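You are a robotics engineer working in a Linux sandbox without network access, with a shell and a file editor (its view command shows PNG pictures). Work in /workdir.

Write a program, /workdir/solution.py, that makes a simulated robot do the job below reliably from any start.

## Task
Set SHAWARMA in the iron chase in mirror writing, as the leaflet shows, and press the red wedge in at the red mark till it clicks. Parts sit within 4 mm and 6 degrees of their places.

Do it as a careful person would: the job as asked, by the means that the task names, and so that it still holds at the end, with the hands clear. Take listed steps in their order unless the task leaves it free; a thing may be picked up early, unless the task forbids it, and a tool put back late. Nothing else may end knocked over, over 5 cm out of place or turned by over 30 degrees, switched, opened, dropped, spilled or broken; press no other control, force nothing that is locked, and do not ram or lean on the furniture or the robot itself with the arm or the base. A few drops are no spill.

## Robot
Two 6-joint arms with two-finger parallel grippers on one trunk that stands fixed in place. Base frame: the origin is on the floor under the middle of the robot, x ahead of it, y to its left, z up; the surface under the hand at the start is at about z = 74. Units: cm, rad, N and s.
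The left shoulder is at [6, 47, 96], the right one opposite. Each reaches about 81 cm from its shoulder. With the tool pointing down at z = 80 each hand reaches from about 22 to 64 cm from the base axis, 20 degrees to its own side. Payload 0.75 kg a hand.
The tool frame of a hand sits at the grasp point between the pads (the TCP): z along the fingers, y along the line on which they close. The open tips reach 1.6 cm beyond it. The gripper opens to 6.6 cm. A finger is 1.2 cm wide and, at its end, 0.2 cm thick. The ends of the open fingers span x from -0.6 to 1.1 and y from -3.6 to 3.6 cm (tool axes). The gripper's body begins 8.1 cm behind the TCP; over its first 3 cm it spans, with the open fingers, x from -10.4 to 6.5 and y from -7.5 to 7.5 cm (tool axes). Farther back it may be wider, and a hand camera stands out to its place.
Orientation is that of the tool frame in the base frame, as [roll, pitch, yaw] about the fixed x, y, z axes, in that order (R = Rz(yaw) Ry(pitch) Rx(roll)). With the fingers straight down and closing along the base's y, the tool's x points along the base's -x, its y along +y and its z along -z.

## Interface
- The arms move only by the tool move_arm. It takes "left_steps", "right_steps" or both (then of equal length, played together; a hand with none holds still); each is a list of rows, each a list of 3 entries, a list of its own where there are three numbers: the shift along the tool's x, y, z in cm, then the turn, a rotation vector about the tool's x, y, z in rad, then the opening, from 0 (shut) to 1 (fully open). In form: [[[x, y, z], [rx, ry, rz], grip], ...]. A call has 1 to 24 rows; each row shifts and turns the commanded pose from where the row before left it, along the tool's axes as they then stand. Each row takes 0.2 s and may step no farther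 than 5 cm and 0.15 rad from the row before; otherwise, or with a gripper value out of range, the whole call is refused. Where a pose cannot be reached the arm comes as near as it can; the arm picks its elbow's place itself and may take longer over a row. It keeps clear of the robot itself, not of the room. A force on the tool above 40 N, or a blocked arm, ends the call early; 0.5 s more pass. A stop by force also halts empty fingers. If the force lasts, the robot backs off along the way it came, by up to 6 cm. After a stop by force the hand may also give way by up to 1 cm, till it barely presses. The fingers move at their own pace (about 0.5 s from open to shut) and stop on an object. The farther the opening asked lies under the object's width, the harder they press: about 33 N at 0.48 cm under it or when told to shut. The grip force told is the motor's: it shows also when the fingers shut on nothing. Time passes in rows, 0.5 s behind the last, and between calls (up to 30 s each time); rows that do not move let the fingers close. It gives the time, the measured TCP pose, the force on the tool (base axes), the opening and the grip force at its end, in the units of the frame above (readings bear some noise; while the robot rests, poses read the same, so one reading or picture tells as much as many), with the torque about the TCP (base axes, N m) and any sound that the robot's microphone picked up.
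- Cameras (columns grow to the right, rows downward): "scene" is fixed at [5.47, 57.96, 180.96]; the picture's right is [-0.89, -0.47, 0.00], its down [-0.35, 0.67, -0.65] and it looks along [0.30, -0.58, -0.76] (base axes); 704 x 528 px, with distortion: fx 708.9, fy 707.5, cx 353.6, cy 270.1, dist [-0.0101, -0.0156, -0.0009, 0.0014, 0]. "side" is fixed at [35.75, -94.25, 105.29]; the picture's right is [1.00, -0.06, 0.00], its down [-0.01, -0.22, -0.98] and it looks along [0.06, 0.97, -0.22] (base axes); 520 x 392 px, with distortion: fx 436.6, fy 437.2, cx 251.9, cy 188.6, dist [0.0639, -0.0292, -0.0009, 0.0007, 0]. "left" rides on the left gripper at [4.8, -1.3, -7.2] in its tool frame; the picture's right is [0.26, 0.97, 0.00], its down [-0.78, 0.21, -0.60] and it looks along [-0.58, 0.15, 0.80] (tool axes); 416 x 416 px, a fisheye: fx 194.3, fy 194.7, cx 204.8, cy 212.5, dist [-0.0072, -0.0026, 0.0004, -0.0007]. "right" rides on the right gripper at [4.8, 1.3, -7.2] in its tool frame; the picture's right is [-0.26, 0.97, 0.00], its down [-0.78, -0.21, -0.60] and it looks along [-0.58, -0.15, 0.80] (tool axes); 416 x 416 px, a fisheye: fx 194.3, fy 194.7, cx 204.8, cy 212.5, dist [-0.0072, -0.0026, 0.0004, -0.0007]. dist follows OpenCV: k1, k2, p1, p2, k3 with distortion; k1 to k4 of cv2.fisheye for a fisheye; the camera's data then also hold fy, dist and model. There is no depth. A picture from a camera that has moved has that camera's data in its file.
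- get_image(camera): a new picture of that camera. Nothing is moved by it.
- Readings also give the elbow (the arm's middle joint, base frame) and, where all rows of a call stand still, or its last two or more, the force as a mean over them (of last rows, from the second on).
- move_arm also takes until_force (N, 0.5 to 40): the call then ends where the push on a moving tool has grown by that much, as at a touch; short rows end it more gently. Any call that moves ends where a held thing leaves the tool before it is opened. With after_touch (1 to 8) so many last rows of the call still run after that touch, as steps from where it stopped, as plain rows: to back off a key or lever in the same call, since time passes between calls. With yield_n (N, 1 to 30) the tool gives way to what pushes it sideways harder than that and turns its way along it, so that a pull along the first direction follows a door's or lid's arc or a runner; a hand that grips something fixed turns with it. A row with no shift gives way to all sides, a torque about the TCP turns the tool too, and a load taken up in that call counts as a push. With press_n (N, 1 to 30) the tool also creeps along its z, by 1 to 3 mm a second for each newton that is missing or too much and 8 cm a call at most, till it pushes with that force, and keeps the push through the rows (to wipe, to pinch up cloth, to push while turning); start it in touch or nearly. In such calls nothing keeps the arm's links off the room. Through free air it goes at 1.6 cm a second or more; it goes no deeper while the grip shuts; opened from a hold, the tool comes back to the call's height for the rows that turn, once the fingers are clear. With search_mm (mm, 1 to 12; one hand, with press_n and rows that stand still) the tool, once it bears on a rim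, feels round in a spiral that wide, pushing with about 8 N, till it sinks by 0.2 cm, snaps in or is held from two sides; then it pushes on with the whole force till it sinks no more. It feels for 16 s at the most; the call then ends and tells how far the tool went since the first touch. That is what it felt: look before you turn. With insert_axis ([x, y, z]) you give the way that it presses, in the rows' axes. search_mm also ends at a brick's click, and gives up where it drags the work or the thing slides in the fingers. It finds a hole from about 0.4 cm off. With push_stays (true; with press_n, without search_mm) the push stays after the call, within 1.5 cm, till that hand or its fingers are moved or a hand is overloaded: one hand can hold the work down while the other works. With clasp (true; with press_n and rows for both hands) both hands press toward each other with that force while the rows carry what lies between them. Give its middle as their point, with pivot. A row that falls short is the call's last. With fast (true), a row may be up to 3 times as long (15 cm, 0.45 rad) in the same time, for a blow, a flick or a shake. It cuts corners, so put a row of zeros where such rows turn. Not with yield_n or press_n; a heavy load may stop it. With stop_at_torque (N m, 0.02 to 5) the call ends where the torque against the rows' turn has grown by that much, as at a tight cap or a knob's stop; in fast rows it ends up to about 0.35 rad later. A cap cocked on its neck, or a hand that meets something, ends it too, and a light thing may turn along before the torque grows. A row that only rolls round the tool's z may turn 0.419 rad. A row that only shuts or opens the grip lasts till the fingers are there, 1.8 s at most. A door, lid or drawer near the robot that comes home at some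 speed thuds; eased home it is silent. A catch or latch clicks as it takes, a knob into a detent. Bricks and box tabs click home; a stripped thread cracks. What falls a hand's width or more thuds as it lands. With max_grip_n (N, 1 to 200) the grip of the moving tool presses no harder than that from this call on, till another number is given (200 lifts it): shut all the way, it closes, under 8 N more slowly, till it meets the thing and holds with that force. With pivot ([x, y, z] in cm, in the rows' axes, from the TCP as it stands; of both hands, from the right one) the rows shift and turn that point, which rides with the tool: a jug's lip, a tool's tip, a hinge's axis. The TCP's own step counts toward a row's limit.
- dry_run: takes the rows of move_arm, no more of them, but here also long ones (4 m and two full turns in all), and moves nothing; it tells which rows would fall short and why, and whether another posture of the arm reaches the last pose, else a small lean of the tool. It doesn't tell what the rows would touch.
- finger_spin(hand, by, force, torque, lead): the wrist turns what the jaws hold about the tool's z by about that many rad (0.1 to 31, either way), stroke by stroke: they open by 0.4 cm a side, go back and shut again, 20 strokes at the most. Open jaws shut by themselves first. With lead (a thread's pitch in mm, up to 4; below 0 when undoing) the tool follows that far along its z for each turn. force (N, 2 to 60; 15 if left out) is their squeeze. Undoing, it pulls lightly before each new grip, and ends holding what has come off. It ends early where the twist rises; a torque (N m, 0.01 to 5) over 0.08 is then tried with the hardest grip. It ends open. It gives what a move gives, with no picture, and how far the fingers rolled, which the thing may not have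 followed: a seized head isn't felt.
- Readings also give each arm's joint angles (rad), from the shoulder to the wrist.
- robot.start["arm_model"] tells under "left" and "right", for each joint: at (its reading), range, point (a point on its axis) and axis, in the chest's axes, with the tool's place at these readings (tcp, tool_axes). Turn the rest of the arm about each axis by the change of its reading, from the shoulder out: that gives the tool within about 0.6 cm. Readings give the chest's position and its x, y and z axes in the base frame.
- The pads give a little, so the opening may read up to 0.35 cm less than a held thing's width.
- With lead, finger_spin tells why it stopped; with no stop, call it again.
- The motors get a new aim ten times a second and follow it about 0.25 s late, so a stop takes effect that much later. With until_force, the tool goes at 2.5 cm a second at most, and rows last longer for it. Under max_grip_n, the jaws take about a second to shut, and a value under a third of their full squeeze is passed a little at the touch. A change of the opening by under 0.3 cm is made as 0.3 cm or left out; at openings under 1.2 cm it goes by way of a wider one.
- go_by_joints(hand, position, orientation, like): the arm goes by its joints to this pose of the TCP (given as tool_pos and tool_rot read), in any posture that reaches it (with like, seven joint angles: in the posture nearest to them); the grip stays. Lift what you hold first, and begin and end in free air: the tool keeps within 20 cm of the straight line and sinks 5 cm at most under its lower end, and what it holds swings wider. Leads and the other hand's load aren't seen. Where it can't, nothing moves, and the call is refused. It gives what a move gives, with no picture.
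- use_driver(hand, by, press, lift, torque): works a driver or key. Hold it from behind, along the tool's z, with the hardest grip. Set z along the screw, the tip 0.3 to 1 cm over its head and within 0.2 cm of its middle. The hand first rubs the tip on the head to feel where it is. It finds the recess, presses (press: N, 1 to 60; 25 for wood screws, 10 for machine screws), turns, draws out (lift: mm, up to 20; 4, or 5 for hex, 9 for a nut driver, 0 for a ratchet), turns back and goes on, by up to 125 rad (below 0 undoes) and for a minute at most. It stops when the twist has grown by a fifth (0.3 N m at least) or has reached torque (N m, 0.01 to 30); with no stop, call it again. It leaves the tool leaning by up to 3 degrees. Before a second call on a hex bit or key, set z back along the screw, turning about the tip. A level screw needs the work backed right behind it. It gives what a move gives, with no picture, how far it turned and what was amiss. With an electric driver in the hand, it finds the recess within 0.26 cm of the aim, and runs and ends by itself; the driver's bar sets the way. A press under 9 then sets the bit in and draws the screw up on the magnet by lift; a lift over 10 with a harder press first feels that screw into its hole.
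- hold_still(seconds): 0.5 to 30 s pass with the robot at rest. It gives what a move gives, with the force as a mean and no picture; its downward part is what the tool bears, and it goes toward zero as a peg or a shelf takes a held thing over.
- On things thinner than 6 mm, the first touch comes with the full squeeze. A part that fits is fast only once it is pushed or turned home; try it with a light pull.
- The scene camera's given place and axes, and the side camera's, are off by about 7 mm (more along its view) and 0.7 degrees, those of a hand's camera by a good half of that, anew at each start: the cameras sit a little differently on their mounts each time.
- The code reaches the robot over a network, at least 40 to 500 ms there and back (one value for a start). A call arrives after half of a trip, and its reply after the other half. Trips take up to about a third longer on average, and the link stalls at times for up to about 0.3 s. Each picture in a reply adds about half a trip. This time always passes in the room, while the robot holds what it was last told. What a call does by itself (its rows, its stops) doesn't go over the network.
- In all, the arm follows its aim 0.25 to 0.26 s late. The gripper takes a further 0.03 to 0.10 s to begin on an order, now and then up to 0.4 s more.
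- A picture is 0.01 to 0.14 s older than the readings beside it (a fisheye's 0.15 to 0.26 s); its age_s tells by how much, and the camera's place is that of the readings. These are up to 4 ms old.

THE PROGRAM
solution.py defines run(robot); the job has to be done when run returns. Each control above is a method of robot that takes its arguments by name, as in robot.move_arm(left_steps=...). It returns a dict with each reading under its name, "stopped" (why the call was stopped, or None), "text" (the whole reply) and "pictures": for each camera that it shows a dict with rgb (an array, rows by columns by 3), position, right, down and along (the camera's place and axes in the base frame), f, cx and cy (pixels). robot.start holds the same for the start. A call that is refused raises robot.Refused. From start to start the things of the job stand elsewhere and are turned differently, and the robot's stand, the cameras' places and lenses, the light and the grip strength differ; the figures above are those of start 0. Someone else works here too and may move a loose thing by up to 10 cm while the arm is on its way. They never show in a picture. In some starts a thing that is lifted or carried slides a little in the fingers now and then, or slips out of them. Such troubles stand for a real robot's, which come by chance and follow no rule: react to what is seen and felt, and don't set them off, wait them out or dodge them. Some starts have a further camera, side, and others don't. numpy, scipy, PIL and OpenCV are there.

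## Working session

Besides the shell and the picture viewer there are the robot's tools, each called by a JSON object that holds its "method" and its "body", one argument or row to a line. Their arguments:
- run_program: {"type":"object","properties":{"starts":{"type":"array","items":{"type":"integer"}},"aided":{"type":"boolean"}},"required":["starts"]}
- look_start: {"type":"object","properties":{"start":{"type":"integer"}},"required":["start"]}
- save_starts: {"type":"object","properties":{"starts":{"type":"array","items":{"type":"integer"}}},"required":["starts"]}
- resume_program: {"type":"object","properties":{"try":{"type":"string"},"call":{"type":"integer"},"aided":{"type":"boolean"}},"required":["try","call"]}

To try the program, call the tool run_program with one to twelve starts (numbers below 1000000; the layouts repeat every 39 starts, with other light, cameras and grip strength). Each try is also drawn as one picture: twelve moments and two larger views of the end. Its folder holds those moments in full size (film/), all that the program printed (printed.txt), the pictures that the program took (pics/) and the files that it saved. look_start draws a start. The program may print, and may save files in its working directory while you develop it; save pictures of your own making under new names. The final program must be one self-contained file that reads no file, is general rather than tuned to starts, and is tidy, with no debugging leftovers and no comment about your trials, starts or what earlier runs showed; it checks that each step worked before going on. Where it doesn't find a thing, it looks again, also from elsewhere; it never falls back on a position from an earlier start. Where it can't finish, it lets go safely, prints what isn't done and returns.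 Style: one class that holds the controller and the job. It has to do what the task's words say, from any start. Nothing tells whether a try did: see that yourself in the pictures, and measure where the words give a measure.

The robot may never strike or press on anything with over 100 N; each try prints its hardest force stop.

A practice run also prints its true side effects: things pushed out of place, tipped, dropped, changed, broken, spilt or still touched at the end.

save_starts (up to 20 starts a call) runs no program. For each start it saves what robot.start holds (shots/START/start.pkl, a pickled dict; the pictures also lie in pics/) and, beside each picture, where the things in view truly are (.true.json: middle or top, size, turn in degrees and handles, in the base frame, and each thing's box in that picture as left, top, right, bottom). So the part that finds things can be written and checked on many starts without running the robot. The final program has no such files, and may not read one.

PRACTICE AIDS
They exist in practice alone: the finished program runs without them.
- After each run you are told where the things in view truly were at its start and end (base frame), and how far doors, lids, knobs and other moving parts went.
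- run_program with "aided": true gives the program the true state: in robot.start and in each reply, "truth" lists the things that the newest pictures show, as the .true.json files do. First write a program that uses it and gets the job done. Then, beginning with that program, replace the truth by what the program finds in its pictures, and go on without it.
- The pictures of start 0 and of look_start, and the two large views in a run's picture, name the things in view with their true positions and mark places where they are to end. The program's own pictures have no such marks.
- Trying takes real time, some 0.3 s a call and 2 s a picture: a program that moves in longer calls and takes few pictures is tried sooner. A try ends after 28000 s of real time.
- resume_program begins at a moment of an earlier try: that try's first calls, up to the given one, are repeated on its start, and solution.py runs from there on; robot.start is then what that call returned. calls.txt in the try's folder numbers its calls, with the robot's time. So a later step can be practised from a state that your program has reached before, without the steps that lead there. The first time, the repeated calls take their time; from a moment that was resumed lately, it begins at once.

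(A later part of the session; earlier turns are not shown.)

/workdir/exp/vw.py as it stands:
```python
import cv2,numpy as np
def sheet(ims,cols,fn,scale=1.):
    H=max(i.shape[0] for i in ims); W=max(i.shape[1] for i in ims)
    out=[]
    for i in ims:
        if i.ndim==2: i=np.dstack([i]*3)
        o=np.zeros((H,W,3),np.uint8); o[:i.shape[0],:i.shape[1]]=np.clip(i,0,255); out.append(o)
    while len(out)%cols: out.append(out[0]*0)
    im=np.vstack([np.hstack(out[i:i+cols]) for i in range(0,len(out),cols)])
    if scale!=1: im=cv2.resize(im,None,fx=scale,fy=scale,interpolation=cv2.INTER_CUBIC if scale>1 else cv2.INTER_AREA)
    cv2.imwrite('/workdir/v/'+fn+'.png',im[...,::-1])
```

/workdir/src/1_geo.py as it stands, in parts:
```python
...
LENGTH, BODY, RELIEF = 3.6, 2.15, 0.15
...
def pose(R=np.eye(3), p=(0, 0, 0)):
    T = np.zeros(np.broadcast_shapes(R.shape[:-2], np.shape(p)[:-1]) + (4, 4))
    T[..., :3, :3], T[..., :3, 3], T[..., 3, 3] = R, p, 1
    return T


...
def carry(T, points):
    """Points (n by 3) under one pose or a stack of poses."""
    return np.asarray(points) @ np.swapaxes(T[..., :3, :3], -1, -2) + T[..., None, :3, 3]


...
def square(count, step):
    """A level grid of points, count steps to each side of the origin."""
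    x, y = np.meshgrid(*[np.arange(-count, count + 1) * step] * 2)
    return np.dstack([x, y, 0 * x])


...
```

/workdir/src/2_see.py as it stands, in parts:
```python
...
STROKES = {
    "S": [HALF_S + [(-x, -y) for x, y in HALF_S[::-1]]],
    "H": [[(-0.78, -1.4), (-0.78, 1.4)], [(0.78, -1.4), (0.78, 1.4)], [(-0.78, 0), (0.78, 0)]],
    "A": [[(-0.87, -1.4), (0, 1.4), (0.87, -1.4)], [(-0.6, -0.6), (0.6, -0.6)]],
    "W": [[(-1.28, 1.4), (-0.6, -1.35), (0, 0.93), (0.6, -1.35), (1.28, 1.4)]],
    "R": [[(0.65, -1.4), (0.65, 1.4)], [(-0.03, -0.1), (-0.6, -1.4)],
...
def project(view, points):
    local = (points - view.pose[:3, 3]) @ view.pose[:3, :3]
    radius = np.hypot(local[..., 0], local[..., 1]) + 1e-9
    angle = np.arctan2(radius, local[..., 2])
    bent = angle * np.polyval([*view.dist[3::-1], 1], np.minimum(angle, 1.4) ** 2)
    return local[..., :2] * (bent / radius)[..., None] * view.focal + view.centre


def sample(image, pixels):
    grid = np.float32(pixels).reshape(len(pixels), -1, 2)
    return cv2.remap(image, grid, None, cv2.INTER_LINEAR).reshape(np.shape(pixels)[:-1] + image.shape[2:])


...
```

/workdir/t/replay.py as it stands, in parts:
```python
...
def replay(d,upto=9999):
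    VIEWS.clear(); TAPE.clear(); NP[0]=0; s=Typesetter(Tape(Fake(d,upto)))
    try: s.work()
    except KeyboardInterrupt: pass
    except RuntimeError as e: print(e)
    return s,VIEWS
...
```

```bash
cd /workdir; cat src/4_job.py; cat src/9_dev.py
```

```text
CRUISE = 8.5
GAP = 0.4
UPRIGHT = turn(2, -np.pi / 2)
COMPLIANCE = 0.01 / np.array([100, 157, 200, 40, 40, 20])


class Typesetter:
    """The controller of both arms and the job."""

    def __init__(self, robot):
        self.robot = robot
        self.arms = [new_arm("left", 1), new_arm("right", -1)]
        self.parts, self.row = [], []
        self.chase, self.leaflet = pose(), None
        self.kit = kit_shape(self.chase)
        self.lost_at = np.zeros(3)
        self.note(robot.start)

    # Moving

    def note(self, reply):
        self.reply = reply
        for arm in self.arms:
            R = Rotation.from_euler("xyz", reply[arm.name + "_tool_rot"]).as_matrix()
            arm.q = solve_joints(inverse(arm.shoulder) @ pose(R, reply[arm.name + "_tool_pos"]))
            arm.opening, arm.force = reply[arm.name + "_opening"], np.array(reply[arm.name + "_ft_force"])

    def jump(self, arm, aim):
        """Commands a pose in the robot's frame outright, so that the command is known."""
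        self.note(self.robot.go_by_joints(hand=arm.name, position=aim[:3, 3].tolist(),
                                          orientation=Rotation.from_matrix(aim[:3, :3]).as_euler("xyz").tolist()))
        arm.aim = aim

    def send(self, arm, aims):
        """Plays commanded poses; raises InterruptedError where the robot stops on the way."""
        rows = rows_to(arm.aim, aims, arm.grip)
        arm.aim = aims[-1]
        for first in range(0, len(rows), 24):
            self.note(self.robot.move_arm(**{arm.name + "_steps": rows[first:first + 24]}))
            if self.reply["stopped"]:
                arm.aim = arm.shoulder @ links(arm.q)[0]
                raise InterruptedError(self.reply["stopped"])

    def follow(self, arm, path, free=True):
        """Leads the joints along a path and leaves them at rest. A move through free air teaches their friction."""
        aims, last, way, run = [], arm.q, np.zeros(6), np.zeros(6)
        for q in path:
            step = np.where(abs(q - last) > DEAD_BAND, q - last, 0)
            run = np.where(step * way < 0, 0, run) + abs(step)
            way, last = np.where(step, np.sign(step), way), last + step
            aims.append(command(arm, q, way))
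        self.send(arm, aims + [aims[-1], command(arm, path[-1], 0)])
        if free:
            arm.trim += 0.4 * np.array([way > 0, way < 0]) * (run > 0.01) * np.clip(arm.q - path[-1], -0.01, 0.01)

    def glide(self, arm, T, step=1.5, free=True):
        """Moves the tool straight to a pose. Tells how far from it the tool ends."""
        self.follow(arm, line(arm.q, joints_for(arm, T), step), free)
        return tool_pose(arm)[:3, 3] - T[:3, 3]

    def travel(self, arm, T):
        """Takes the tool up, across as low as is safe, and down to a pose, with the other arm out of the way."""
        for other in self.arms:
            if other is not arm and not other.parked:
                self.park(other)
        room, body = self.room(arm), hand_points(arm.opening)[1]
        for height in CRUISE + 3 * np.arange(6):
            stations = [arm.q] + [joints_for(arm, U) for U in (raised(arm, tool_pose(arm), height), raised(arm, T, height), T)]
            up, across, down = (line(a, b, step) if norm(a - b) > 0.01 else [b]
                                for a, b, step in zip(stations, stations[1:], (2.5, 4.0, 2.5)))
            if headroom(room[2], np.array([tool_pose(arm, q) for q in across]), body).min() > 2:
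                break
        arm.parked = False
        self.follow(arm, up + across + down)

    def park(self, arm):
        self.travel(arm, robot_frame(arm) @ parking(arm))
        arm.parked = True

    def set_opening(self, arm, opening, wait=True):
        arm.grip = float(np.clip(opening / FULL_OPENING, 0, 1))
        if wait:
            self.send(arm, [arm.aim] * 3)

    def room(self, arm, without=None):
        others = [part for part in self.parts + self.row if part is not without]
        return height_map(others, self.chase, self.leaflet, robot_frame(arm))

    # Looking

    def snap(self, arm):
        """A picture from this hand, with the fingers masked. The first one also finds the camera's mount."""
        view = make_view(self.robot.get_image(camera=arm.name)["pictures"][arm.name])
        if arm.mount is None:
            view.pose = inverse(arm.shoulder @ links(arm.q)[0]) @ view.pose
            spread = adjoint(view.pose) @ spread_of(0.25, 0.25, 0.6, 0.006, 0.006, 0.006) @ adjoint(view.pose).T
            fit = align([view], finger_shape(arm.opening), pose(), spread, (20, 14, 10, 6, 4, 3, 2))
            if fit.support < 0.8:
                return None
            arm.mount = inverse(fit.pose) @ view.pose
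        view.pose = arm.mount
        for side, piece in product((-1, 1), FINGER):
            cover(view, (piece + Y * arm.opening / 2) * [1, side, 1])
        view.pose = tool_pose(arm) @ arm.mount
        return view

    def look(self, arm):
        """A picture from this hand, placed in the kit's frame."""
        view = self.snap(arm)
        clear = view.clear.copy()
        if arm.held:
            cover(view, carry(tool_pose(arm) @ arm.hold, part_shape(arm.held.kind).vertices))
        register(arm, view, self.kit)
        view.clear = clear
        return view

    def meet_kit(self, arm):
        """Finds the kit from high above and ties the arm's frame to it."""
        for x, y, tilt in ((40, 6, 0.25), (34, 0, 0.1), (44, 20, 0.35), (36, 30, 0.2)):
            self.jump(arm, pose(turn(1, -tilt) @ DOWN, [x, y * arm.side, 102]))
            self.send(arm, [command(arm, arm.q, 0)] * 2)
            arm.base, arm.spread, arm.parked = arm.shoulder, ARM_SPREAD, False
            view = self.snap(arm)
            if view:
                arm.base = inverse(locate_kit(view)[0]) @ arm.base
                if register(arm, view, self.kit) > 130:
                    return view
        raise RuntimeError("the board with the chase is not found")

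    def view_from(self, target, toward=Z, distance=17, yaws=np.arange(12) * np.pi / 6, arms=None):
        """Looks at a point from as near to this direction as an arm gets with ease."""
        turns, options = leaning(yaws), []
        for arm, angle in product(arms or self.arms, (0.15, 0.6) if toward[2] < 0.9 else (0.15,)):
            back = -turns @ unit(np.array([-np.tan(angle), -arm.mount[1, 3] * angle / 4, 1]))
            tools = pose(turns, target + distance * back - turns @ arm.mount[:3, 3])
            cost = effort(arm, tools, FULL_OPENING, self.room(arm)) + 25 * norm(back - toward) ** 2 + 2 * arm.parked
            cost[tools[:, 2, 3] < 6.5] = np.inf
            options.append((cost.min(), arm, tools[cost.argmin()]))
        cost, arm, tool = min(options, key=lambda option: option[0])
        if cost == np.inf:
            return None
        self.set_opening(arm, FULL_OPENING, wait=False)
        self.travel(arm, tool)
        return self.look(arm)

    def survey(self):
        """Finds the kit, the leaflet and the loose parts."""
        for arm in self.arms:
            self.jump(arm, shift(4 * Z) @ parking(arm))
            arm.parked = True
        best, self.leaflet = 0.3, shift([BOARD[1, 0] + 3, 0, TABLE])
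        for arm in self.arms:
            views = [self.meet_kit(arm)]
            for x, y in ((-11, 9), (7, 9), (7, 27), (-11, 27)):
                leaflet, score = locate_leaflet(views[-1])
                if score > best:
                    self.leaflet, best = leaflet, score
                views += filter(None, [self.view_from(np.array([x, y * arm.side, 0]), Z, 26, [0], [arm])])
            for view in views[1:]:
                self.notice(view)
            if arm is self.arms[0]:
                self.park(arm)

    def is_loose(self, part):
        """Whether a find can be a loose part, rather than a set letter or a drawing on the leaflet."""
        middle = part.pose[:3, 3]
        return ((inverse(self.leaflet) @ part.pose)[0, 3] < 0.5 and TABLE < middle[2] < 6
                and all(apart(part, other) > 1.6 for other in self.row))

    def keep(self, part):
        """Enters a part among the loose ones in place of whatever was known there."""
        if part.flat:
            part.pose = settled(part.kind, part.pose)
        self.parts = [other for other in self.parts if apart(part, other) > 1.8] + [part]

    def forget(self, part):
        self.parts = [other for other in self.parts if other is not part]
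        self.lost_at = part.pose[:3, 3]

    def notice(self, view, blanks=False):
        """Brings the list of loose parts up to date with a view."""
        found = [part for part in find_parts([view], blanks) if self.is_loose(part)]
        for part in self.parts:
            again = track([view], part.kind, part.pose)
            whole = shows(view, carry(part.pose, 1.2 * part_shape(part.kind).vertices)).all()
            plain = whole and again.scale > min(0.8 * part.scale, 9)
            twins = [other for other in found if apart(part, other) < 2.2]
            found = [other for other in found if apart(part, other) >= 2.2]
            if twins and (plain or part.kind in BLANKS) and (merit(twins[0]) > merit(again) + 0.02 or again.score < 0.6):
                self.forget(part)
                found += twins
            elif plain and again.score < 0.5:
                self.forget(part)
            elif plain and again.score > SURE and again.scale > part.scale and not part.examined:
                found.append(again)
        for part in found:
            self.keep(part)

    def examine(self, part):
        """Looks at a part from its sides. A block that stays blank has its letter on the side seen least."""
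        middle = part.pose[:3, 3]
        sides = [sign * axis for axis in part.pose[:3, [2, 0]].T if abs(axis[2]) < 0.72 for sign in (1, -1)]
        views = list(filter(None, (self.view_from(middle, unit(unit(side * [1, 1, 0]) + 1.1 * Z)) for side in sides)))
        self.forget(part)
        found = best_of(other for i in range(len(views)) for other in find_parts(views[i:] + views[:i], True, middle)
                        if apart(part, other) < 2.5 and self.is_loose(other))
        if found and found.kind in BLANKS:
            eyes = unit(np.array([view.pose[:3, 3] for view in views]) - middle)
            turned = found.pose @ pose(turn(1, np.arange(4) * np.pi / 2))
            found.pose = max((T for T in turned if (eyes @ T[:3, 2]).max() < 0.42), key=lambda T: T[2, 2], default=found.pose)
            found.flat = False
        if found:
            found.examined = True
            self.keep(found)

    def find(self, kind):
        """A loose part of this kind, or a blank block that may be it. Looks round as long as there is none."""
        places = [np.array([x, y, 0.0]) for x in (-16, -1, 14) for y in (-34, -17, 0, 17, 34)] + [self.lost_at * [1, 1, 0]]
        places.sort(key=lambda place: norm(place - self.lost_at))
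        sights = [(place, yaws) for yaws in ([0], [-1.5, 1.5]) for place in places]
        for _ in range(60):
            fitting = sorted((part for part in self.parts if part.kind == kind),
                             key=lambda part: norm(part.pose[:3, 3] - self.seat(kind)[:3, 3]) + 20 * (not part.flat))
            blanks = sorted((part for part in self.parts if part.kind in BLANKS and kind != WEDGE),
                            key=lambda part: part.examined)
            part = next(iter(fitting + blanks), None)
            if part and (part.examined or fitting and part.flat and part.pose[2, 2] > 0.9):
                return part
            if part:
                self.examine(part)
            elif sights:
                place, yaws = sights.pop(0)
                view = self.view_from(place, Z, 23, yaws)
                if view:
                    self.notice(view, blanks=kind != WEDGE)
        raise RuntimeError(f"no loose {kind} is found")

    def follow_chase(self, view):
        """Keeps up with a chase that has shifted on the board, and with the letters in it."""
        fit = align([view], chase_shape(), self.chase, spread_of(0.1, 0.05, 1e-3, 1e-4, 1e-4, 0.005), (6, 3, 2))
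        if fit.found > 30 and fit.support > 0.5:
            for part in self.row:
                part.pose = fit.pose @ inverse(self.chase) @ part.pose
            self.chase, self.kit = fit.pose, kit_shape(fit.pose)

    def seat(self, kind):
        """The pose of the next part in the chase."""
        middle = CHANNEL[0, 1] + sum(WIDTH[part.kind] for part in self.row) + WIDTH[kind] / 2
        if self.row:
            beside = (inverse(self.chase) @ self.row[-1].pose)[1, 3] + (WIDTH[self.row[-1].kind] + WIDTH[kind]) / 2
            middle = max(middle, beside)
        if kind == WEDGE:
            middle = (middle + CHANNEL[1, 1] - WIDTH[kind] / 2) / 2
        return self.chase @ pose(UPRIGHT, [0, middle, FLOOR + BODY / 2])

    # Planning

    def rests(self, part, room):
        """Poses in which the part can be put down on free board, where the arms work with ease."""
        places = square(15, 2.0).reshape(-1, 3)
        places = places[within(BOARD, places, -3)]
        space = sum(headroom(room[2], shift(places), turn(2, np.arange(12) * np.pi / 6) @ X * radius) > -0.1
                    for radius in (0, 1.2, 2.2, 3.5, 5))
        places, space = places[space >= 3], space[space >= 3]
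        homes = carry(robot_frame(self.arms[0]), [[x, y, TABLE_HEIGHT] for x, y in
                                                  ((30, 0), (34, -6), (34, 6), (33, -18), (33, 18), (43, -24), (43, 24))])
        places = places[np.unique([np.argsort(norm(places - home) - 4 * space)[:2] for home in homes])]
        lying = settled(part.kind, part.pose)[:3, :3]
        ways = [np.eye(3)] + [lying] * int(lying[2, 2] < 0.5) + [turn(1, np.pi / 2)] * int(lying[2, 2] < -0.5)
        return np.array([shift(place) @ pose(turn(2, yaw) @ way, -Z * (part_shape(part.kind).vertices @ way[2]).min())
                         for place in places for way in ways for yaw in np.arange(12) * np.pi / 6])

    def plan(self, part, kind):
        """The first step of the easiest way to the seat: arm, grasp, and the tool's pose at a rest if one is needed."""
        room = self.room(self.arms[0], without=part)
        seats = self.seat(kind) @ pose(turn(2, np.array([0, np.pi] if kind in ("S", "H", WEDGE) else [0])), 0.8 * Z)
        picking = np.array([grasp_efforts(self.arms, part.kind, [part.pose], room, depth) + 3 * depth for depth in (0, 1)])
        seating = grasp_efforts(self.arms, part.kind, seats, room)
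        seating[:, :, 0] = np.inf
        onward = seating + (np.inf if part.kind in BLANKS else 0)
        if (picking + onward).min() > 7:
            rests = self.rests(part, room)
            leaving = grasp_efforts(self.arms, part.kind, rests, room)
            tippings = np.arange(-4, 5) * (part.kind != WEDGE)
            arrivals = np.array([np.roll(leaving, -steps, 3) + 0.6 * abs(steps) for steps in tippings])
            remaining = seating.min(1, keepdims=True)
            for _ in range(3):
                resting = arrivals.min(0) + 6 + (leaving + remaining).min((0, 2, 3, 4), keepdims=True)
                remaining = np.minimum(remaining, resting.min(1, keepdims=True))
            onward = np.concatenate([onward, resting], 1)
        total = picking + onward + 0.5 * np.reshape([arm.parked for arm in self.arms], (2, 1, 1, 1, 1))
        if total.min() == np.inf:
            raise RuntimeError(f"no grasp reaches the {part.kind}")
        depth, hand, goal, axis, angle, side = np.unravel_index(total.argmin(), total.shape)
        step = Record(arm=self.arms[hand], grasp=grasps(part.kind)[depth, axis, angle, side], axis=axis,
                      spin=pose(turn(2, np.pi * goal)), rest=None, cost=total.min())
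        if goal >= len(seats):
            angle += tippings[arrivals[:, hand, goal - len(seats), axis, angle, side].argmin()]
            step.rest = rests[goal - len(seats)] @ grasps(part.kind)[depth, axis, angle % 72, side]
        return step

    # Handling

    def pick(self, part, step):
        """Takes the part after two last looks at it. Tells whether it is held."""
        arm, span, views = step.arm, 2 * half_size(part.kind)[step.axis], []
        across = (part.pose @ step.grasp)[:3, 1]
        up = unit(Z - across * across[2])
        above = up * ((part_shape(part.kind).vertices @ part.pose[:3, :3].T @ up).max() + 1.0)
        self.set_opening(arm, FULL_OPENING, wait=False)
        self.travel(arm, raised(arm, shift(above + 3.5 * Z) @ part.pose @ step.grasp, 0))
        for offset in (above, 0 * Z):
            views.append(self.look(arm))
            seen = track(views[-1:], part.kind, part.pose, spread_of(*[0.4] * 3, *[0.04 if part.examined else 0.15] * 3))
            if seen.score < (SURE if seen.read else 0.55):
                self.forget(part)
                self.notice(views[-1])
                return False
            part.pose = settled(part.kind, seen.pose) if part.flat else seen.pose
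            self.set_opening(arm, span + PLAY, wait=False)
            miss = self.glide(arm, shift(offset) @ part.pose @ step.grasp, free=offset.any())
        if norm(miss) > 0.2:
            miss = self.glide(arm, part.pose @ step.grasp, free=False)
        if norm(miss) < 0.45:
            self.set_opening(arm, 0)
        self.forget(part)
        if not -0.5 < arm.opening - span < 0.25:
            self.set_opening(arm, span + PLAY)
            return False
        arm.held, arm.hold = part, inverse(step.grasp)
        return True

    def check_hold(self, arm):
        """Looks how the part sits in the fingers; raises InterruptedError where it is gone."""
        view = self.look(arm)
        across = abs(arm.hold[1, :3]) > 0.7
        spread = spread_of(*np.where(across, 0.01, 0.4), *np.where(across, 0.1, 0.002))
        seen = track([view], arm.held.kind, tool_pose(arm) @ arm.hold, spread)
        if seen.score < 0.55 or arm.opening < 1:
            raise InterruptedError(f"the {arm.held.kind} has slipped")
        arm.hold = inverse(tool_pose(arm)) @ seen.pose
        return view

    def let_go(self, arm):
        """Opens the hand, draws it up and gives the part as it is then seen."""
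        part, left_at = arm.held, tool_pose(arm) @ arm.hold
        arm.held, self.lost_at = None, left_at[:3, 3]
        self.set_opening(arm, arm.opening + PLAY)
        self.glide(arm, raised(arm, shift(3 * Z) @ tool_pose(arm), CRUISE))
        self.set_opening(arm, FULL_OPENING)
        return track([self.look(arm)], part.kind, settled(part.kind, left_at))

    def put_down(self, arm, tool):
        """Sets the held part on the board with the tool in about this pose."""
        self.travel(arm, raised(arm, shift(3 * Z) @ tool, 0))
        self.check_hold(arm)
        lowest = carry(tool @ arm.hold, part_shape(arm.held.kind).vertices)[:, 2].min()
        self.glide(arm, shift(-lowest * Z) @ tool, 1.0, free=False)
        part = self.let_go(arm)
        if part.score > SURE:
            self.keep(part)

    def insert(self, arm, spin):
        """Lowers the held part into the channel and slides it up to the row. Tells whether it is seen seated."""
        kind = arm.held.kind
        gap = 0 if kind == WEDGE else GAP

        def tool_at(x, y, z):
            return shift(self.chase[:3, :3] @ [x, y, z]) @ self.seat(kind) @ spin @ inverse(arm.hold)

        self.travel(arm, raised(arm, tool_at(0, gap, BODY + 0.9), 0))
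        for aside in (0, 0, 0.1, -0.1, 0.2, -0.2):
            self.follow_chase(self.check_hold(arm))
            fingers = carry(tool_at(0, 0, 0), hand_points(arm.opening)[0])
            lift = max(0.1, RIM + 0.1 - fingers[:, 2].min())
            over, inside = tool_at(aside, gap, RIM - FLOOR + 0.35), tool_at(aside, gap, lift)
            self.glide(arm, over, 1.0, free=False)
            self.centre(arm, over)
            self.glide(arm, shift(inside[:3, 3] - over[:3, 3]) @ tool_pose(arm), 0.5, free=False)
            if tool_pose(arm)[2, 3] - tool_at(0, 0, 0)[2, 3] < RIM - FLOOR - 0.3:
                break
            self.glide(arm, shift(0.8 * Z) @ tool_pose(arm), free=False)
        else:
            raise InterruptedError(f"the {kind} does not enter the channel")
        self.glide(arm, tool_at(0, -0.6 * gap, lift), 0.3, free=False)
        part = self.let_go(arm)
        off = twist_between(self.seat(kind) @ spin, part.pose)
        seated = part.score > SURE and norm(off[:2]) < 0.3 and part.flat and abs(off[5]) < 0.08
        if seated:
            self.row.append(part)
        return seated

    def centre(self, arm, T):
        """Brings the tool over the channel's middle with the waist, the joint that moves most finely."""
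        for _ in range(3):
            miss = (tool_pose(arm)[:3, 3] - T[:3, 3]) @ self.chase[:3, 0]
            if abs(miss) < 0.03:
                return
            rate = (arm.base[:3, :3] @ levers(arm.q)[0]) @ self.chase[:3, 0]
            self.follow(arm, [arm.q - np.eye(6)[0] * np.clip(miss / rate, -0.006, 0.006)] * 2, free=False)

    def recover(self, arm):
        """After a stop: draws the hand up, learns its command anew, and puts down what it still holds."""
        self.lost_at = tool_pose(arm)[:3, 3]
        if arm.held and arm.opening < 1:
            arm.held = None
        self.glide(arm, raised(arm, shift(2 * Z) @ tool_pose(arm), CRUISE), free=False)
        self.jump(arm, arm.aim)
        if arm.held:
            arm.held.pose = tool_pose(arm) @ arm.hold
            room = self.room(arm)
            tools = self.rests(arm.held, room) @ inverse(arm.hold)
            self.put_down(arm, tools[effort(arm, tools, arm.opening + PLAY, room).argmin()])

    def set_part(self, kind):
        """Brings one part to its seat, by way of rests where a single grasp does not do."""
        for _ in range(16):
            try:
                part = self.find(kind)
                step = self.plan(part, kind)
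                if not self.pick(part, step):
                    continue
                if step.rest is not None:
                    self.put_down(step.arm, step.rest)
                elif self.insert(step.arm, step.spin):
                    return
            except InterruptedError as trouble:
                print(f"While setting the {kind}: {trouble}")
                for arm in self.arms:
                    if not arm.parked:
                        self.recover(arm)
        raise RuntimeError(f"the {kind} could not be set")

    def press_wedge(self):
        pass

    def work(self):
        self.survey()
        for kind in [*WORD, WEDGE]:
            self.set_part(kind)
        self.press_wedge()


def robot_frame(arm):
    return arm.base @ inverse(arm.shoulder)


def parking(arm):
    return pose(DOWN, [31, 50 * arm.side, 98])


def run(robot):
    Typesetter(robot).work()


# ---- development hooks ----
import pickle, time, traceback, os
np.set_printoptions(precision=2, suppress=True, linewidth=220)
LOG = open(os.environ.get('DEVLOG', 'log.txt'), 'w'); TAPE = []; MOVES = []; NP = [0]
def log(*a): print(f'[{len(TAPE)}|{NP[0]-1}]', *a, file=LOG, flush=True)
def desc(p): return f"{p.kind}@{p.pose[:3,3]} yaw{np.degrees(heading(p.pose[:3,0])):.0f} t{np.degrees(np.arccos(min(1,p.pose[2,2]))):.0f} s{p.score:.2f}{'' if p.flat else ' NF'}{' X' if p.examined else ''}"
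class Tape:
    def __init__(s, robot): s.r = robot; s.start = {k: v for k, v in robot.start.items() if k != 'pictures'}; s.Refused = robot.Refused
    def __getattr__(s, n):
        def f(**k):
            try: r = getattr(s.r, n)(**k)
            except s.Refused as e:
                TAPE.append((n, str(e))); log('REFUSED', n, e); raise
            TAPE.append((n, r)); NP[0] += n == 'get_image'
            extra = [l for l in r['text'].split('\n') if not l.startswith(('time', 'left_', 'right_', 'chest', 'left joints', 'right joints', 'stops so far'))]
            if extra and n != 'get_image': log('TEXT', extra)
            return r
        return f
def wrap(name, after=None, before=None):
    f = getattr(Typesetter, name)
    def g(s, *a, **k):
        c = before(s, *a, **k) if before else None
        r = f(s, *a, **k)
        if after: after(s, r, c, *a, **k)
        return r
    setattr(Typesetter, name, g)
_register, _track = register, track
def register(arm, view, kit):
    T = tool_pose(arm); n = _register(arm, view, kit); d = tool_pose(arm)[:3, 3] - T[:3, 3]
    if n == 0 or norm(d) > .12: log('  reg', arm.name, n, d)
    return n
LAST = [None]
def track(*a, **k):
    LAST[0] = _track(*a, **k); return LAST[0]
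wrap('survey', lambda s, r, c: log('SURVEY leaflet', s.leaflet[:2, 3], round(heading(s.leaflet[:3, 0]), 2), 'kit', [inverse(robot_frame(a))[:3, 3] for a in s.arms], *['\n     ' + desc(p) for p in s.parts]))
wrap('follow', lambda s, r, c, arm, path, free=True: MOVES.append(dict(h=arm.name, q0=c[0], trim=c[1], path=np.array(path), q=arm.q, free=free, held=bool(arm.held), j=s.reply[arm.name + '_joint angles'], f=arm.force)), lambda s, arm, *a, **k: (arm.q, arm.trim.copy()))
wrap('plan', lambda s, r, c, part, kind: log('PLAN', kind, desc(part), r.arm.name, 'axis', r.axis, 'tilt %.0f' % np.degrees(np.arccos(min(1, -(part.pose @ r.grasp)[2, 2]))), 'reach %.1f' % norm(stretch(r.arm, part.pose @ r.grasp)), 'rest' if r.rest is not None else '', '' if r.rest is None else r.rest[:3, 3], '%.1fs' % (time.process_time() - c)), lambda *a: time.process_time())
wrap('pick', lambda s, r, c, part, st: log(' pick', r, desc(LAST[0]), 'moved', part.pose[:3, 3] - c, 'miss', tool_pose(st.arm)[:3, 3] - (part.pose @ st.grasp)[:3, 3], st.arm.opening), lambda s, part, st: part.pose[:3, 3].copy())
wrap('check_hold', lambda s, r, c, arm: log('  hold', twist_between(c, arm.hold), '%.2f' % LAST[0].score, 'at', (inverse(s.chase) @ tool_pose(arm) @ arm.hold)[:3, 3], arm.force), lambda s, arm: arm.hold)
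wrap('centre', lambda s, r, c, arm, T: log('  centre', c, '->', tool_pose(arm)[:3, 3] - T[:3, 3], T[:3, :3] @ twist_between(T, tool_pose(arm))[3:] * 57.3, 'reach %.1f' % norm(stretch(arm, T))), lambda s, arm, T: tool_pose(arm)[:3, 3] - T[:3, 3])
wrap('let_go', lambda s, r, c, arm: log('  letgo at', c[0], c[1], '->', desc(r), 'seat', s.seat(r.kind)[:3, 3], 'chase', s.chase[:2, 3]), lambda s, arm: ((tool_pose(arm) @ arm.hold)[:3, 3], arm.force))
wrap('insert', lambda s, r, c, *a: log(' insert', r))
wrap('examine', lambda s, r, c, part: log('EXAMINE', desc(part), '->', [desc(p) for p in s.parts if apart(p, part) < 3]))
def _n(s, r, c, *a, **k):
    gone = [desc(p) for p in c if all(apart(p, o) > 1 or p.kind != o.kind for o in s.parts)]; new = [desc(p) for p in s.parts if all(apart(p, o) > 1 or p.kind != o.kind for o in c)]
    if NP[0] > 10 or gone: log(' notice gone', gone, 'new', new)
wrap('notice', _n, lambda s, *a, **k: list(s.parts))
def run(robot):
    t = Tape(robot); t0 = time.time()
    try: Typesetter(t).work()
    except Exception: log(traceback.format_exc()); print(traceback.format_exc()[-300:])
    log('END cpu %.0f real %.0f' % (time.process_time(), time.time() - t0))
    for n, r in TAPE:
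        if n == 'get_image':
            for p in r['pictures'].values(): p['rgb'] = None
    pickle.dump((t.start, TAPE, MOVES), open('tape.pkl', 'wb'))
```

```bash
cd /workdir; ls runs; ls runs/009_start5; cat runs/009_start5/log.txt | cut -c1-220 | head -120; cat t/replay.py; cat t/r1.py; cat t/pv.py
```

```text
003_start37
004_start9
005_start12
005_start3
005_start9
006_start0
006_start27
006_start34
006_start37
006_start38
006_start9
007_start5
008_start5
009_start5
calls.txt
film
film.png
log.txt
pics
printed.txt
solution.py
tape.pkl
[5|0]   reg left 225 [-0.07  0.11  0.19]
[7|1]   reg left 202 [0.07 0.62 0.01]
[17|5]   reg right 247 [0.79 0.1  0.21]
[19|6]   reg right 191 [ 0.22  0.16 -0.  ]
[25|9] SURVEY leaflet [24.33 -3.67] -0.05 kit [array([38.61, -3.05, 75.18]), array([38.23, -2.79, 75.07])] 
     A@[-16.04   7.35   1.08] yaw90 t0 s0.94 
     W@[-4.46 20.14  1.08] yaw69 t0 s0.98 
     M@[10.74  2.28  1.08] yaw148 t0 s0.94 
     A@[12.66 22.91  1.08] yaw-65 t0 s0.97 
     N@[ 4.57 26.12  1.08] yaw83 t0 s0.97 
     S@[ 0.37 33.21 -0.12] yaw-98 t0 s0.96 
     E@[-12.99  -0.05   1.08] yaw-85 t0 s0.94 
     wedge@[  7.95 -14.46   1.08] yaw-127 t0 s0.85 
     A@[  5.32 -26.     1.08] yaw-173 t0 s0.96 
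     R@[ -4.06 -30.29   1.08] yaw-126 t0 s0.96
[25|9] PLAN S S@[ 0.37 33.21 -0.12] yaw-98 t0 s0.96 left axis 1 tilt 40 reach 35.1   0.0s
[33|11]  pick True S@[ 0.25 33.08  0.01] yaw-99 t6 s0.95 moved [-0.11 -0.13 -0.  ] miss [-0.    0.01  0.01] 3.48
[36|12]   reg left 114 [-0.01  0.04 -0.12]
[36|12]   hold [-0.08  0.01  0.16 -0.   -0.01 -0.  ] 0.89 at [-0.12 -9.88  5.39] [  8.7 -11.7  -2.1]
[37|12]   centre [-0.03  0.02  0.04] -> [-0.03  0.02  0.04] [ 0.19 -0.08 -0.22] reach 56.3
[43|13]   letgo at [  0.02 -10.38   2.79] [-4.8 10.8  4. ] -> S@[ -0.05 -10.33   2.53] yaw-90 t4 s0.94 seat [ -0.01 -10.37   2.27] chase [0. 0.]
[43|13]  insert True
[48|14]  notice gone [] new ['H@[ 16.23 -19.75  -0.09] yaw88 t24 s0.85 NF']
[51|15]   reg right 39 [ 0.22 -0.    0.03]
[55|16]   reg right 144 [0.04 0.16 0.06]
[55|16] EXAMINE H@[ 16.23 -19.75  -0.09] yaw88 t24 s0.85 NF -> ['H@[ 15.94 -19.45   0.45] yaw-93 t23 s0.92 NF X']
[55|16] PLAN H H@[ 15.94 -19.45   0.45] yaw-93 t23 s0.92 NF X right axis 0 tilt 3 reach 54.5 rest [ -4.   -22.87   2.51] 0.1s
[62|18]  pick True H@[ 15.82 -19.48   0.46] yaw-93 t22 s0.92 NF moved [-0.12 -0.03  0.  ] miss [0.19 0.09 0.23] 2.29
[66|19]   reg right 46 [-0.12  0.04 -0.02]
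[66|19]   hold [ 0.01 -0.12 -0.16 -0.04 -0.   -0.  ] 0.80 at [ -4.17 -22.12   4.  ] [-5.  -2.7 -1.4]
[71|20]   letgo at [ -3.91 -22.01   1.15] [-0.7  0.6 -2.2] -> H@[ -3.91 -21.98   1.11] yaw-1 t1 s0.97 seat [-0.01 -8.13  2.27] chase [0. 0.]
[71|20] PLAN H H@[ -3.91 -21.98   1.08] yaw-1 t0 s0.97 right axis 1 tilt 0 reach 36.1   0.0s
[77|22]  pick True H@[ -3.88 -22.05   1.1 ] yaw-1 t1 s0.94 moved [ 0.03 -0.07  0.  ] miss [-0.02  0.11  0.08] 3.48
[80|23]   hold [ 0.01  0.01  0.04 -0.   -0.01 -0.  ] 0.81 at [-0.01 -7.67  5.32] [-0.3 -0.3 -1.5]
[82|23]   centre [-0.04 -0.03  0.03] -> [-0.03 -0.03  0.05] [-0.04 -0.11  0.15] reach 48.4
[88|24]   letgo at [-0.03 -8.15  2.41] [2.3 3.4 0.7] -> H@[-0.03 -8.14  2.39] yaw-90 t1 s0.97 seat [ 0.   -8.13  2.27] chase [0. 0.]
[88|24]  insert True
[88|24] PLAN A A@[-16.04   7.35   1.08] yaw90 t0 s0.94 right axis 0 tilt 0 reach 53.9 rest [ -4.   -21.67   2.73] 0.1s
[94|26]  notice gone [] new []
[94|26]  pick False wedge@[  7.9  -14.5    1.08] yaw-128 t0 s0.00 moved [ 0.05 -0.04  0.  ] miss [0.01 0.09 2.09] 3.68
[94|26] PLAN A A@[  5.32 -26.     1.08] yaw-173 t0 s0.96 right axis 1 tilt 0 reach 41.9   0.0s
[101|28]  pick True A@[  5.28 -26.     1.05] yaw-174 t2 s0.93 moved [-0.04 -0.01  0.  ] miss [ 0.    0.05 -0.02] 3.48
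[104|29]   hold [ 0.01 -0.    0.03  0.    0.01  0.  ] 0.89 at [ 0.13 -5.37  5.14] [-0.8 -0.7 -1.7]
[107|29]   centre [0.07 0.01 0.03] -> [-0.01  0.12  0.03] [ 0.26 -0.18  0.75] reach 51.1
[113|30]   letgo at [ 0.02 -5.67  2.3 ] [ 3.6  6.  -1.4] -> A@[-0.04 -5.48  2.18] yaw-90 t8 s0.93 seat [ 0.   -5.65  2.27] chase [ 0. -0.]
[113|30]  insert True
[113|30] PLAN W W@[-4.46 20.14  1.08] yaw69 t0 s0.98 left axis 1 tilt 20 reach 44.9   0.1s
[122|32]  pick True W@[-4.47 19.98  1.19] yaw70 t1 s0.93 moved [-0.01 -0.16 -0.  ] miss [ 0.06 -0.09  0.05] 3.48
[126|33]   hold [ 0.05  0.01  0.06 -0.    0.01  0.  ] 0.76 at [ 0.09 -2.15  5.35] [ 1.3 -1.8 -1.5]
[128|33]   centre [-0.03 -0.09  0.05] -> [-0.   -0.08  0.07] [-0.07  0.    0.14] reach 54.9
[134|34]   letgo at [ 0.04 -2.61  2.57] [-1.5  2.9 -1.7] -> W@[ 0.07 -2.62  2.46] yaw-90 t1 s0.91 seat [ 0.   -2.47  2.27] chase [0.   0.01]
[134|34]  insert True
[134|34] PLAN A A@[12.66 22.91  1.08] yaw-65 t0 s0.97 left axis 1 tilt 15 reach 47.9   0.1s
[140|36]  pick True A@[12.6  22.99  1.2 ] yaw-65 t2 s0.91 moved [-0.06  0.08  0.  ] miss [ 0.03 -0.07  0.19] 3.48
[142|37]   hold [-0.01  0.   -0.    0.   -0.01  0.  ] 0.85 at [0.06 0.81 5.34] [-3.4  4.1 -2. ]
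[143|37]   centre [-0.    0.02 -0.1 ] -> [-0.    0.02 -0.1 ] [0.07 0.17 0.1 ] reach 54.5
[149|38]   letgo at [0.03 0.31 2.44] [-6.3  9.8  0. ] -> A@[0.08 0.3  2.49] yaw-90 t2 s0.94 seat [0.01 0.39 2.27] chase [0.01 0.02]
[149|38]  insert True
[149|38] PLAN R R@[ -4.06 -30.29   1.08] yaw-126 t0 s0.96 right axis 1 tilt 5 reach 29.3   0.1s
[158|40]  pick True R@[ -4.04 -30.29   1.15] yaw-125 t2 s0.91 moved [ 0.02  0.   -0.  ] miss [0.19 0.04 0.07] 3.48
[161|41]   hold [ 0.13  0.01  0.03  0.   -0.02 -0.  ] 0.86 at [0.04 2.96 5.56] [-6.4 -9.8 -1.1]
[163|41]   centre [ 0.16 -0.05 -0.2 ] -> [-0.   0.1  0. ] [-0.03  0.29  0.23] reach 55.2
[169|42]   letgo at [0.06 2.76 2.45] [ 7.2 10.8  0.2] -> R@[0.03 2.78 2.43] yaw-90 t2 s0.98 seat [0.01 2.76 2.27] chase [0.01 0.03]
[169|42]  insert True
[169|42] PLAN M M@[10.74  2.28  1.08] yaw148 t0 s0.94 left axis 1 tilt 25 reach 55.5 rest [-5.   20.    2.43] 0.2s
[178|44]  pick True M@[10.75  2.43  1.19] yaw149 t2 s0.89 moved [0.   0.15 0.  ] miss [ 0.06 -0.12  0.19] 3.48
[182|45]   hold [-0.03  0.    0.01 -0.    0.02  0.  ] 0.91 at [-6.03 19.97  4.07] [-3.1  2.4 -1.7]
[187|46]   letgo at [-6.03 20.    1.16] [-4.2  2.7  1.4] -> M@[-6.   19.95  1.17] yaw0 t2 s0.95 seat [0.01 5.38 2.27] chase [0.01 0.03]
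[187|46] PLAN M M@[-6.   19.95  1.08] yaw0 t0 s0.95 left axis 1 tilt 5 reach 38.7   0.1s
[194|48]  pick True M@[-6.02 20.    1.1 ] yaw1 t2 s0.84 moved [-0.02  0.05 -0.  ] miss [-0.01  0.05 -0.02] 3.48
[198|49]   hold [-0.01  0.    0.09 -0.    0.01 -0.  ] 0.80 at [-0.    5.75  5.56] [ 2.2 -2.9  0.6]
[200|49]   centre [-0.03  0.07 -0.25] -> [-0.    0.04 -0.25] [ 0.11 -0.08  0.22] reach 53.2
[206|50]   letgo at [0.05 5.38 2.39] [-3.9  5.4 -2.1] -> M@[0.07 5.33 2.47] yaw-90 t1 s0.89 seat [0.02 5.4  2.27] chase [0.01 0.05]
[206|50]  insert True
[209|51]  notice gone [] new []
[211|52]  notice gone [] new []
[213|53]  notice gone [] new []
[217|54]  notice gone [] new []
[219|55]  notice gone [] new ['A@[-15.95   7.25   1.08] yaw89 t0 s0.96']
[219|55] PLAN A A@[-15.95   7.25   1.08] yaw89 t0 s0.96 right axis 0 tilt 5 reach 54.4 rest [-14.     8.18   2.75] 0.1s
[224|57]  notice gone [] new []
[224|57]  pick False wedge@[  7.93 -14.29   1.08] yaw-127 t0 s0.00 moved [-0.1  -0.01  0.  ] miss [ 0.08 -0.14  2.07] 3.68
[227|58]  notice gone [] new ['A@[-16.05   7.36   1.08] yaw90 t0 s0.95']
[227|58] PLAN A A@[-16.05   7.36   1.08] yaw90 t0 s0.95 right axis 0 tilt 5 reach 54.5 rest [-14.     8.18   2.75] 0.1s
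[232|60]  notice gone [] new []
[232|60]  pick False E@[-13.08  -0.16   1.15] yaw-86 t3 s0.91 moved [-0.01 -0.14  0.  ] miss [0.21 0.24 2.36] 3.68
[235|61]  notice gone [] new ['A@[-16.04   7.4    1.08] yaw90 t0 s0.95']
[235|61] PLAN A A@[-16.04   7.4    1.08] yaw90 t0 s0.95 right axis 0 tilt 5 reach 54.6 rest [-14.     8.18   2.75] 0.1s
[240|63]  notice gone [] new []
[240|63]  pick False E@[-13.11  -0.15   1.04] yaw-86 t4 s0.91 moved [ 0.  -0.2  0. ] miss [ 0.13 -0.03  2.08] 3.68
[243|64]  notice gone [] new ['A@[-16.04   7.33   1.08] yaw90 t0 s0.94']
[243|64] PLAN A A@[-16.04   7.33   1.08] yaw90 t0 s0.94 right axis 0 tilt 5 reach 54.5 rest [-14.     8.18   2.75] 0.1s
[248|66]  notice gone [] new []
[248|66]  pick False E@[-13.09  -0.17   1.05] yaw-86 t4 s0.91 moved [ 0.01 -0.09  0.  ] miss [0.04 0.16 2.14] 3.68
[251|67]  notice gone [] new ['A@[-16.04   7.4    1.08] yaw90 t0 s0.95']
[251|67] PLAN A A@[-16.04   7.4    1.08] yaw90 t0 s0.95 right axis 0 tilt 5 reach 54.6 rest [-14.     8.18   2.75] 0.1s
[256|69]  notice gone [] new []
[256|69]  pick False E@[-13.08  -0.15   1.09] yaw-86 t3 s0.91 moved [-0.  -0.2  0. ] miss [0.08 0.05 2.39] 3.68
[259|70]  notice gone [] new ['A@[-16.04   7.32   1.08] yaw90 t0 s0.95']
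[259|70] PLAN A A@[-16.04   7.32   1.08] yaw90 t0 s0.95 right axis 0 tilt 5 reach 54.5 rest [-14.     8.18   2.75] 0.1s
[264|72]  notice gone [] new []
[264|72]  pick False E@[-13.08  -0.11   1.13] yaw-86 t3 s0.91 moved [ 0.01 -0.13  0.  ] miss [0.11 0.21 2.23] 3.68
[267|73]  notice gone [] new ['A@[-16.05   7.33   1.08] yaw90 t0 s0.95']
[267|73] PLAN A A@[-16.05   7.33   1.08] yaw90 t0 s0.95 right axis 0 tilt 5 reach 54.5 rest [-14.     8.18   2.75] 0.1s
[272|75]  notice gone [] new []
[272|75]  pick False E@[-13.11  -0.19   1.03] yaw-86 t4 s0.91 moved [-0.   -0.13  0.  ] miss [0.11 0.28 2.5 ] 3.68
[275|76]  notice gone [] new ['A@[-16.04   7.41   1.08] yaw90 t0 s0.95']
[275|76] PLAN A A@[-16.04   7.41   1.08] yaw90 t0 s0.95 right axis 0 tilt 5 reach 54.6 rest [-14.     8.18   2.75] 0.1s
[280|78]  notice gone [] new []
[280|78]  pick False E@[-13.07  -0.11   1.11] yaw-86 t3 s0.91 moved [-0.01 -0.21  0.  ] miss [ 0.06 -0.02  2.24] 3.68
[283|79]  notice gone [] new ['A@[-16.03   7.37   1.08] yaw90 t0 s0.95']
[283|79] PLAN A A@[-16.03   7.37   1.08] yaw90 t0 s0.95 right axis 0 tilt 5 reach 54.5 rest [-14.     8.18   2.75] 0.1s
[288|81]  notice gone [] new []
[288|81]  pick False E@[-13.07  -0.13   1.1 ] yaw-86 t3 s0.90 moved [-0.02 -0.15  0.  ] miss [-0.01 -0.05  2.17] 3.68
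[291|82]  notice gone [] new ['A@[-16.03   7.4    1.08] yaw90 t0 s0.94']
[291|82] PLAN A A@[-16.03   7.4    1.08] yaw90 t0 s0.94 right axis 0 tilt 5 reach 54.6 rest [-14.     8.18   2.75] 0.1s
[296|84]  notice gone [] new []
[296|84]  pick False E@[-13.08  -0.14   1.09] yaw-86 t4 s0.90 moved [-0.01 -0.2   0.  ] miss [0.09 0.15 2.1 ] 3.68
[299|85]  notice gone [] new ['A@[-16.04   7.32   1.08] yaw90 t0 s0.94', 'A@[ 1.88 -6.81  2.48] yaw-119 t93 s0.94 NF']
[299|85] PLAN A A@[-16.04   7.32   1.08] yaw90 t0 s0.94 right axis 0 tilt 5 reach 54.5 rest [-14.     8.18   2.75] 0.1s
"""usage: exec'd; replay(run) -> (job, views); replies come from the tape whatever is asked"""
import os,glob,sys
os.environ['DEVLOG']='/tmp/replay.txt'
exec(open(os.environ.get('SRC','/workdir/solution.py')).read()); exec(open('/workdir/exp/vw.py').read())
def load(d):
    start,tape,moves=pickle.load(open(f'/workdir/runs/{d}/tape.pkl','rb'))[:3]
    F=sorted((f for f in glob.glob(f'/workdir/runs/{d}/pics/*.png') if '/000_' not in f),key=lambda f:int(f.split('/')[-1].split('_')[0]))
    return start,tape,F
class Fake:
    class Refused(Exception): pass
    def __init__(s,d,upto): s.start,s.tape,s.F=load(d); s.i=0; s.k=0; s.upto=upto
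    def __getattr__(s,n):
        def f(**k):
            if s.i>=min(len(s.tape),s.upto): raise KeyboardInterrupt
            m,r=s.tape[s.i]; s.i+=1
            if m!=n: print('diverged at',s.i,m,n); raise KeyboardInterrupt
            if isinstance(r,str): raise s.Refused(r)
            if n=='get_image':
                for p in r['pictures'].values(): p['rgb']=cv2.imread(s.F[s.k])[...,::-1]
                s.k+=1
            return r
        return f
VIEWS=[]
wrap('snap',lambda s,r,c,arm:VIEWS.append(r))
def replay(d,upto=9999):
    VIEWS.clear(); TAPE.clear(); NP[0]=0; s=Typesetter(Tape(Fake(d,upto)))
    try: s.work()
    except KeyboardInterrupt: pass
    except RuntimeError as e: print(e)
    return s,VIEWS
def overlay(v,shape,T,half=60,size=400,txt=''):
    c=project(v,T[:3,3]).astype(int) if half<200 else np.array([208,208]); k=size/2/half
    im=np.pad(v.image*(.75+.25*v.clear[...,None]),((half,half),(half,half),(0,0)))[c[1]:c[1]+2*half,c[0]:c[0]+2*half]
    im=cv2.resize(im,(size,size),interpolation=cv2.INTER_CUBIC).clip(0,255).astype(np.uint8)
    P,t,w=outline(shape,(inverse(T)@v.pose)[:3,3]); P=carry(T,P); px,n,wt=find_edges(v,P,t@T[:3,:3].T,w,2); uv=project(v,P)
    for u,ok,sh in zip(uv,(wt>.2)&(abs(((px-uv)*n).sum(1))<1.2),shows(v,P)):
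        if sh: cv2.circle(im,tuple(((u-c+half+.5)*k).astype(int).tolist()),1,(0,255,0) if ok else (0,80,255),-1)
    cv2.putText(im,txt,(2,14),0,.5,(255,255,255),1)
    return im
exec(open('t/replay.py').read())
T_=[]
_t=track
def track(views,kind,guess,*a):
    r=_t(views,kind,guess,*a)
    if sys._getframe(1).f_code.co_name in('pick','check_hold','let_go'): T_.append((NP[0]-1,views[-1],r))
    return r
s,V=replay('009_start5',230)
sheet([overlay(v,part_shape(r.kind),r.pose,txt=f'{i} {r.score:.2f} {r.read}') for i,v,r in T_ if i in (12,13,23,25,26,30,33,49)],4,'s')
import sys,glob,cv2,numpy as np
exec(open('/workdir/exp/vw.py').read())
d=sys.argv[1]; F=sorted(f for f in glob.glob(f'/workdir/runs/{d}/pics/*.png') if '/000_' not in f)
ims=[]
for i in eval(sys.argv[2]):
    im=cv2.imread(F[i])[...,::-1].copy()
    if len(sys.argv)>3: im=cv2.resize(im[90:290,108:308],None,fx=2,fy=2,interpolation=cv2.INTER_CUBIC)
    cv2.putText(im,f'{i%len(F)} '+F[i].split('/')[-1][:5],(2,14),0,.5,(255,255,255),1); ims.append(im)
sheet(ims,min(4,len(ims)),'s')
```

View /workdir/start0/pics/000_scene.png

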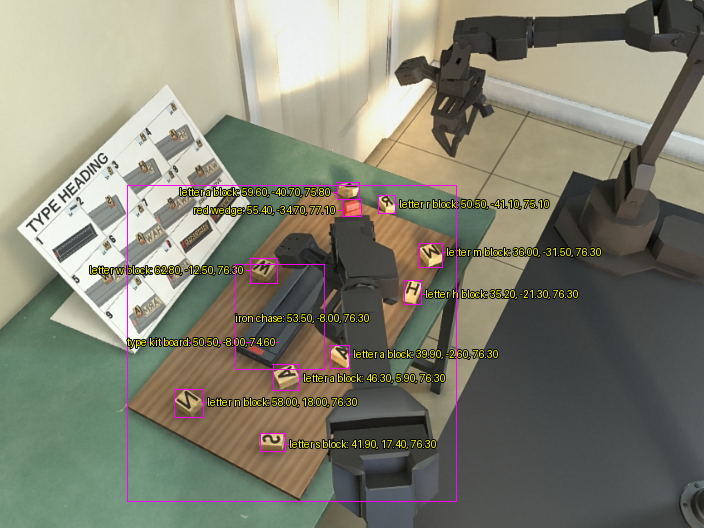

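```bash
cd /workdir; cat > t/r2.py <<'E'
exec(open('t/replay.py').read())
T_=[]
_t=track
def track(views,kind,guess,*a):
    r=_t(views,kind,guess,*a)
    if sys._getframe(1).f_code.co_name in('pick','check_hold','let_go'): T_.append((NP[0]-1,views[-1],r.kind,r.pose.copy(),r.score))
    return r
s,V=replay('009_start5',260)
pickle.dump(T_,open('t/close.pkl','wb'))
ims=[]
for i,v,k,T,sc in T_:
    if k in STROKES:
        pts=square(50,0.04); P=carry(T,pts.reshape(-1,3)+Z*(BODY+RELIEF)/2).reshape(101,101,3)
        im=sample(v.image,project(v,P)); im=cv2.resize(im,(160,160)).clip(0,255).astype(np.uint8)
        cv2.putText(im,f'{i} {sc:.2f}',(2,12),0,.45,(0,255,255),1); ims.append(im)
sheet(ims,9,'s')
E
python t/r2.py
```

```text
(no output)
```

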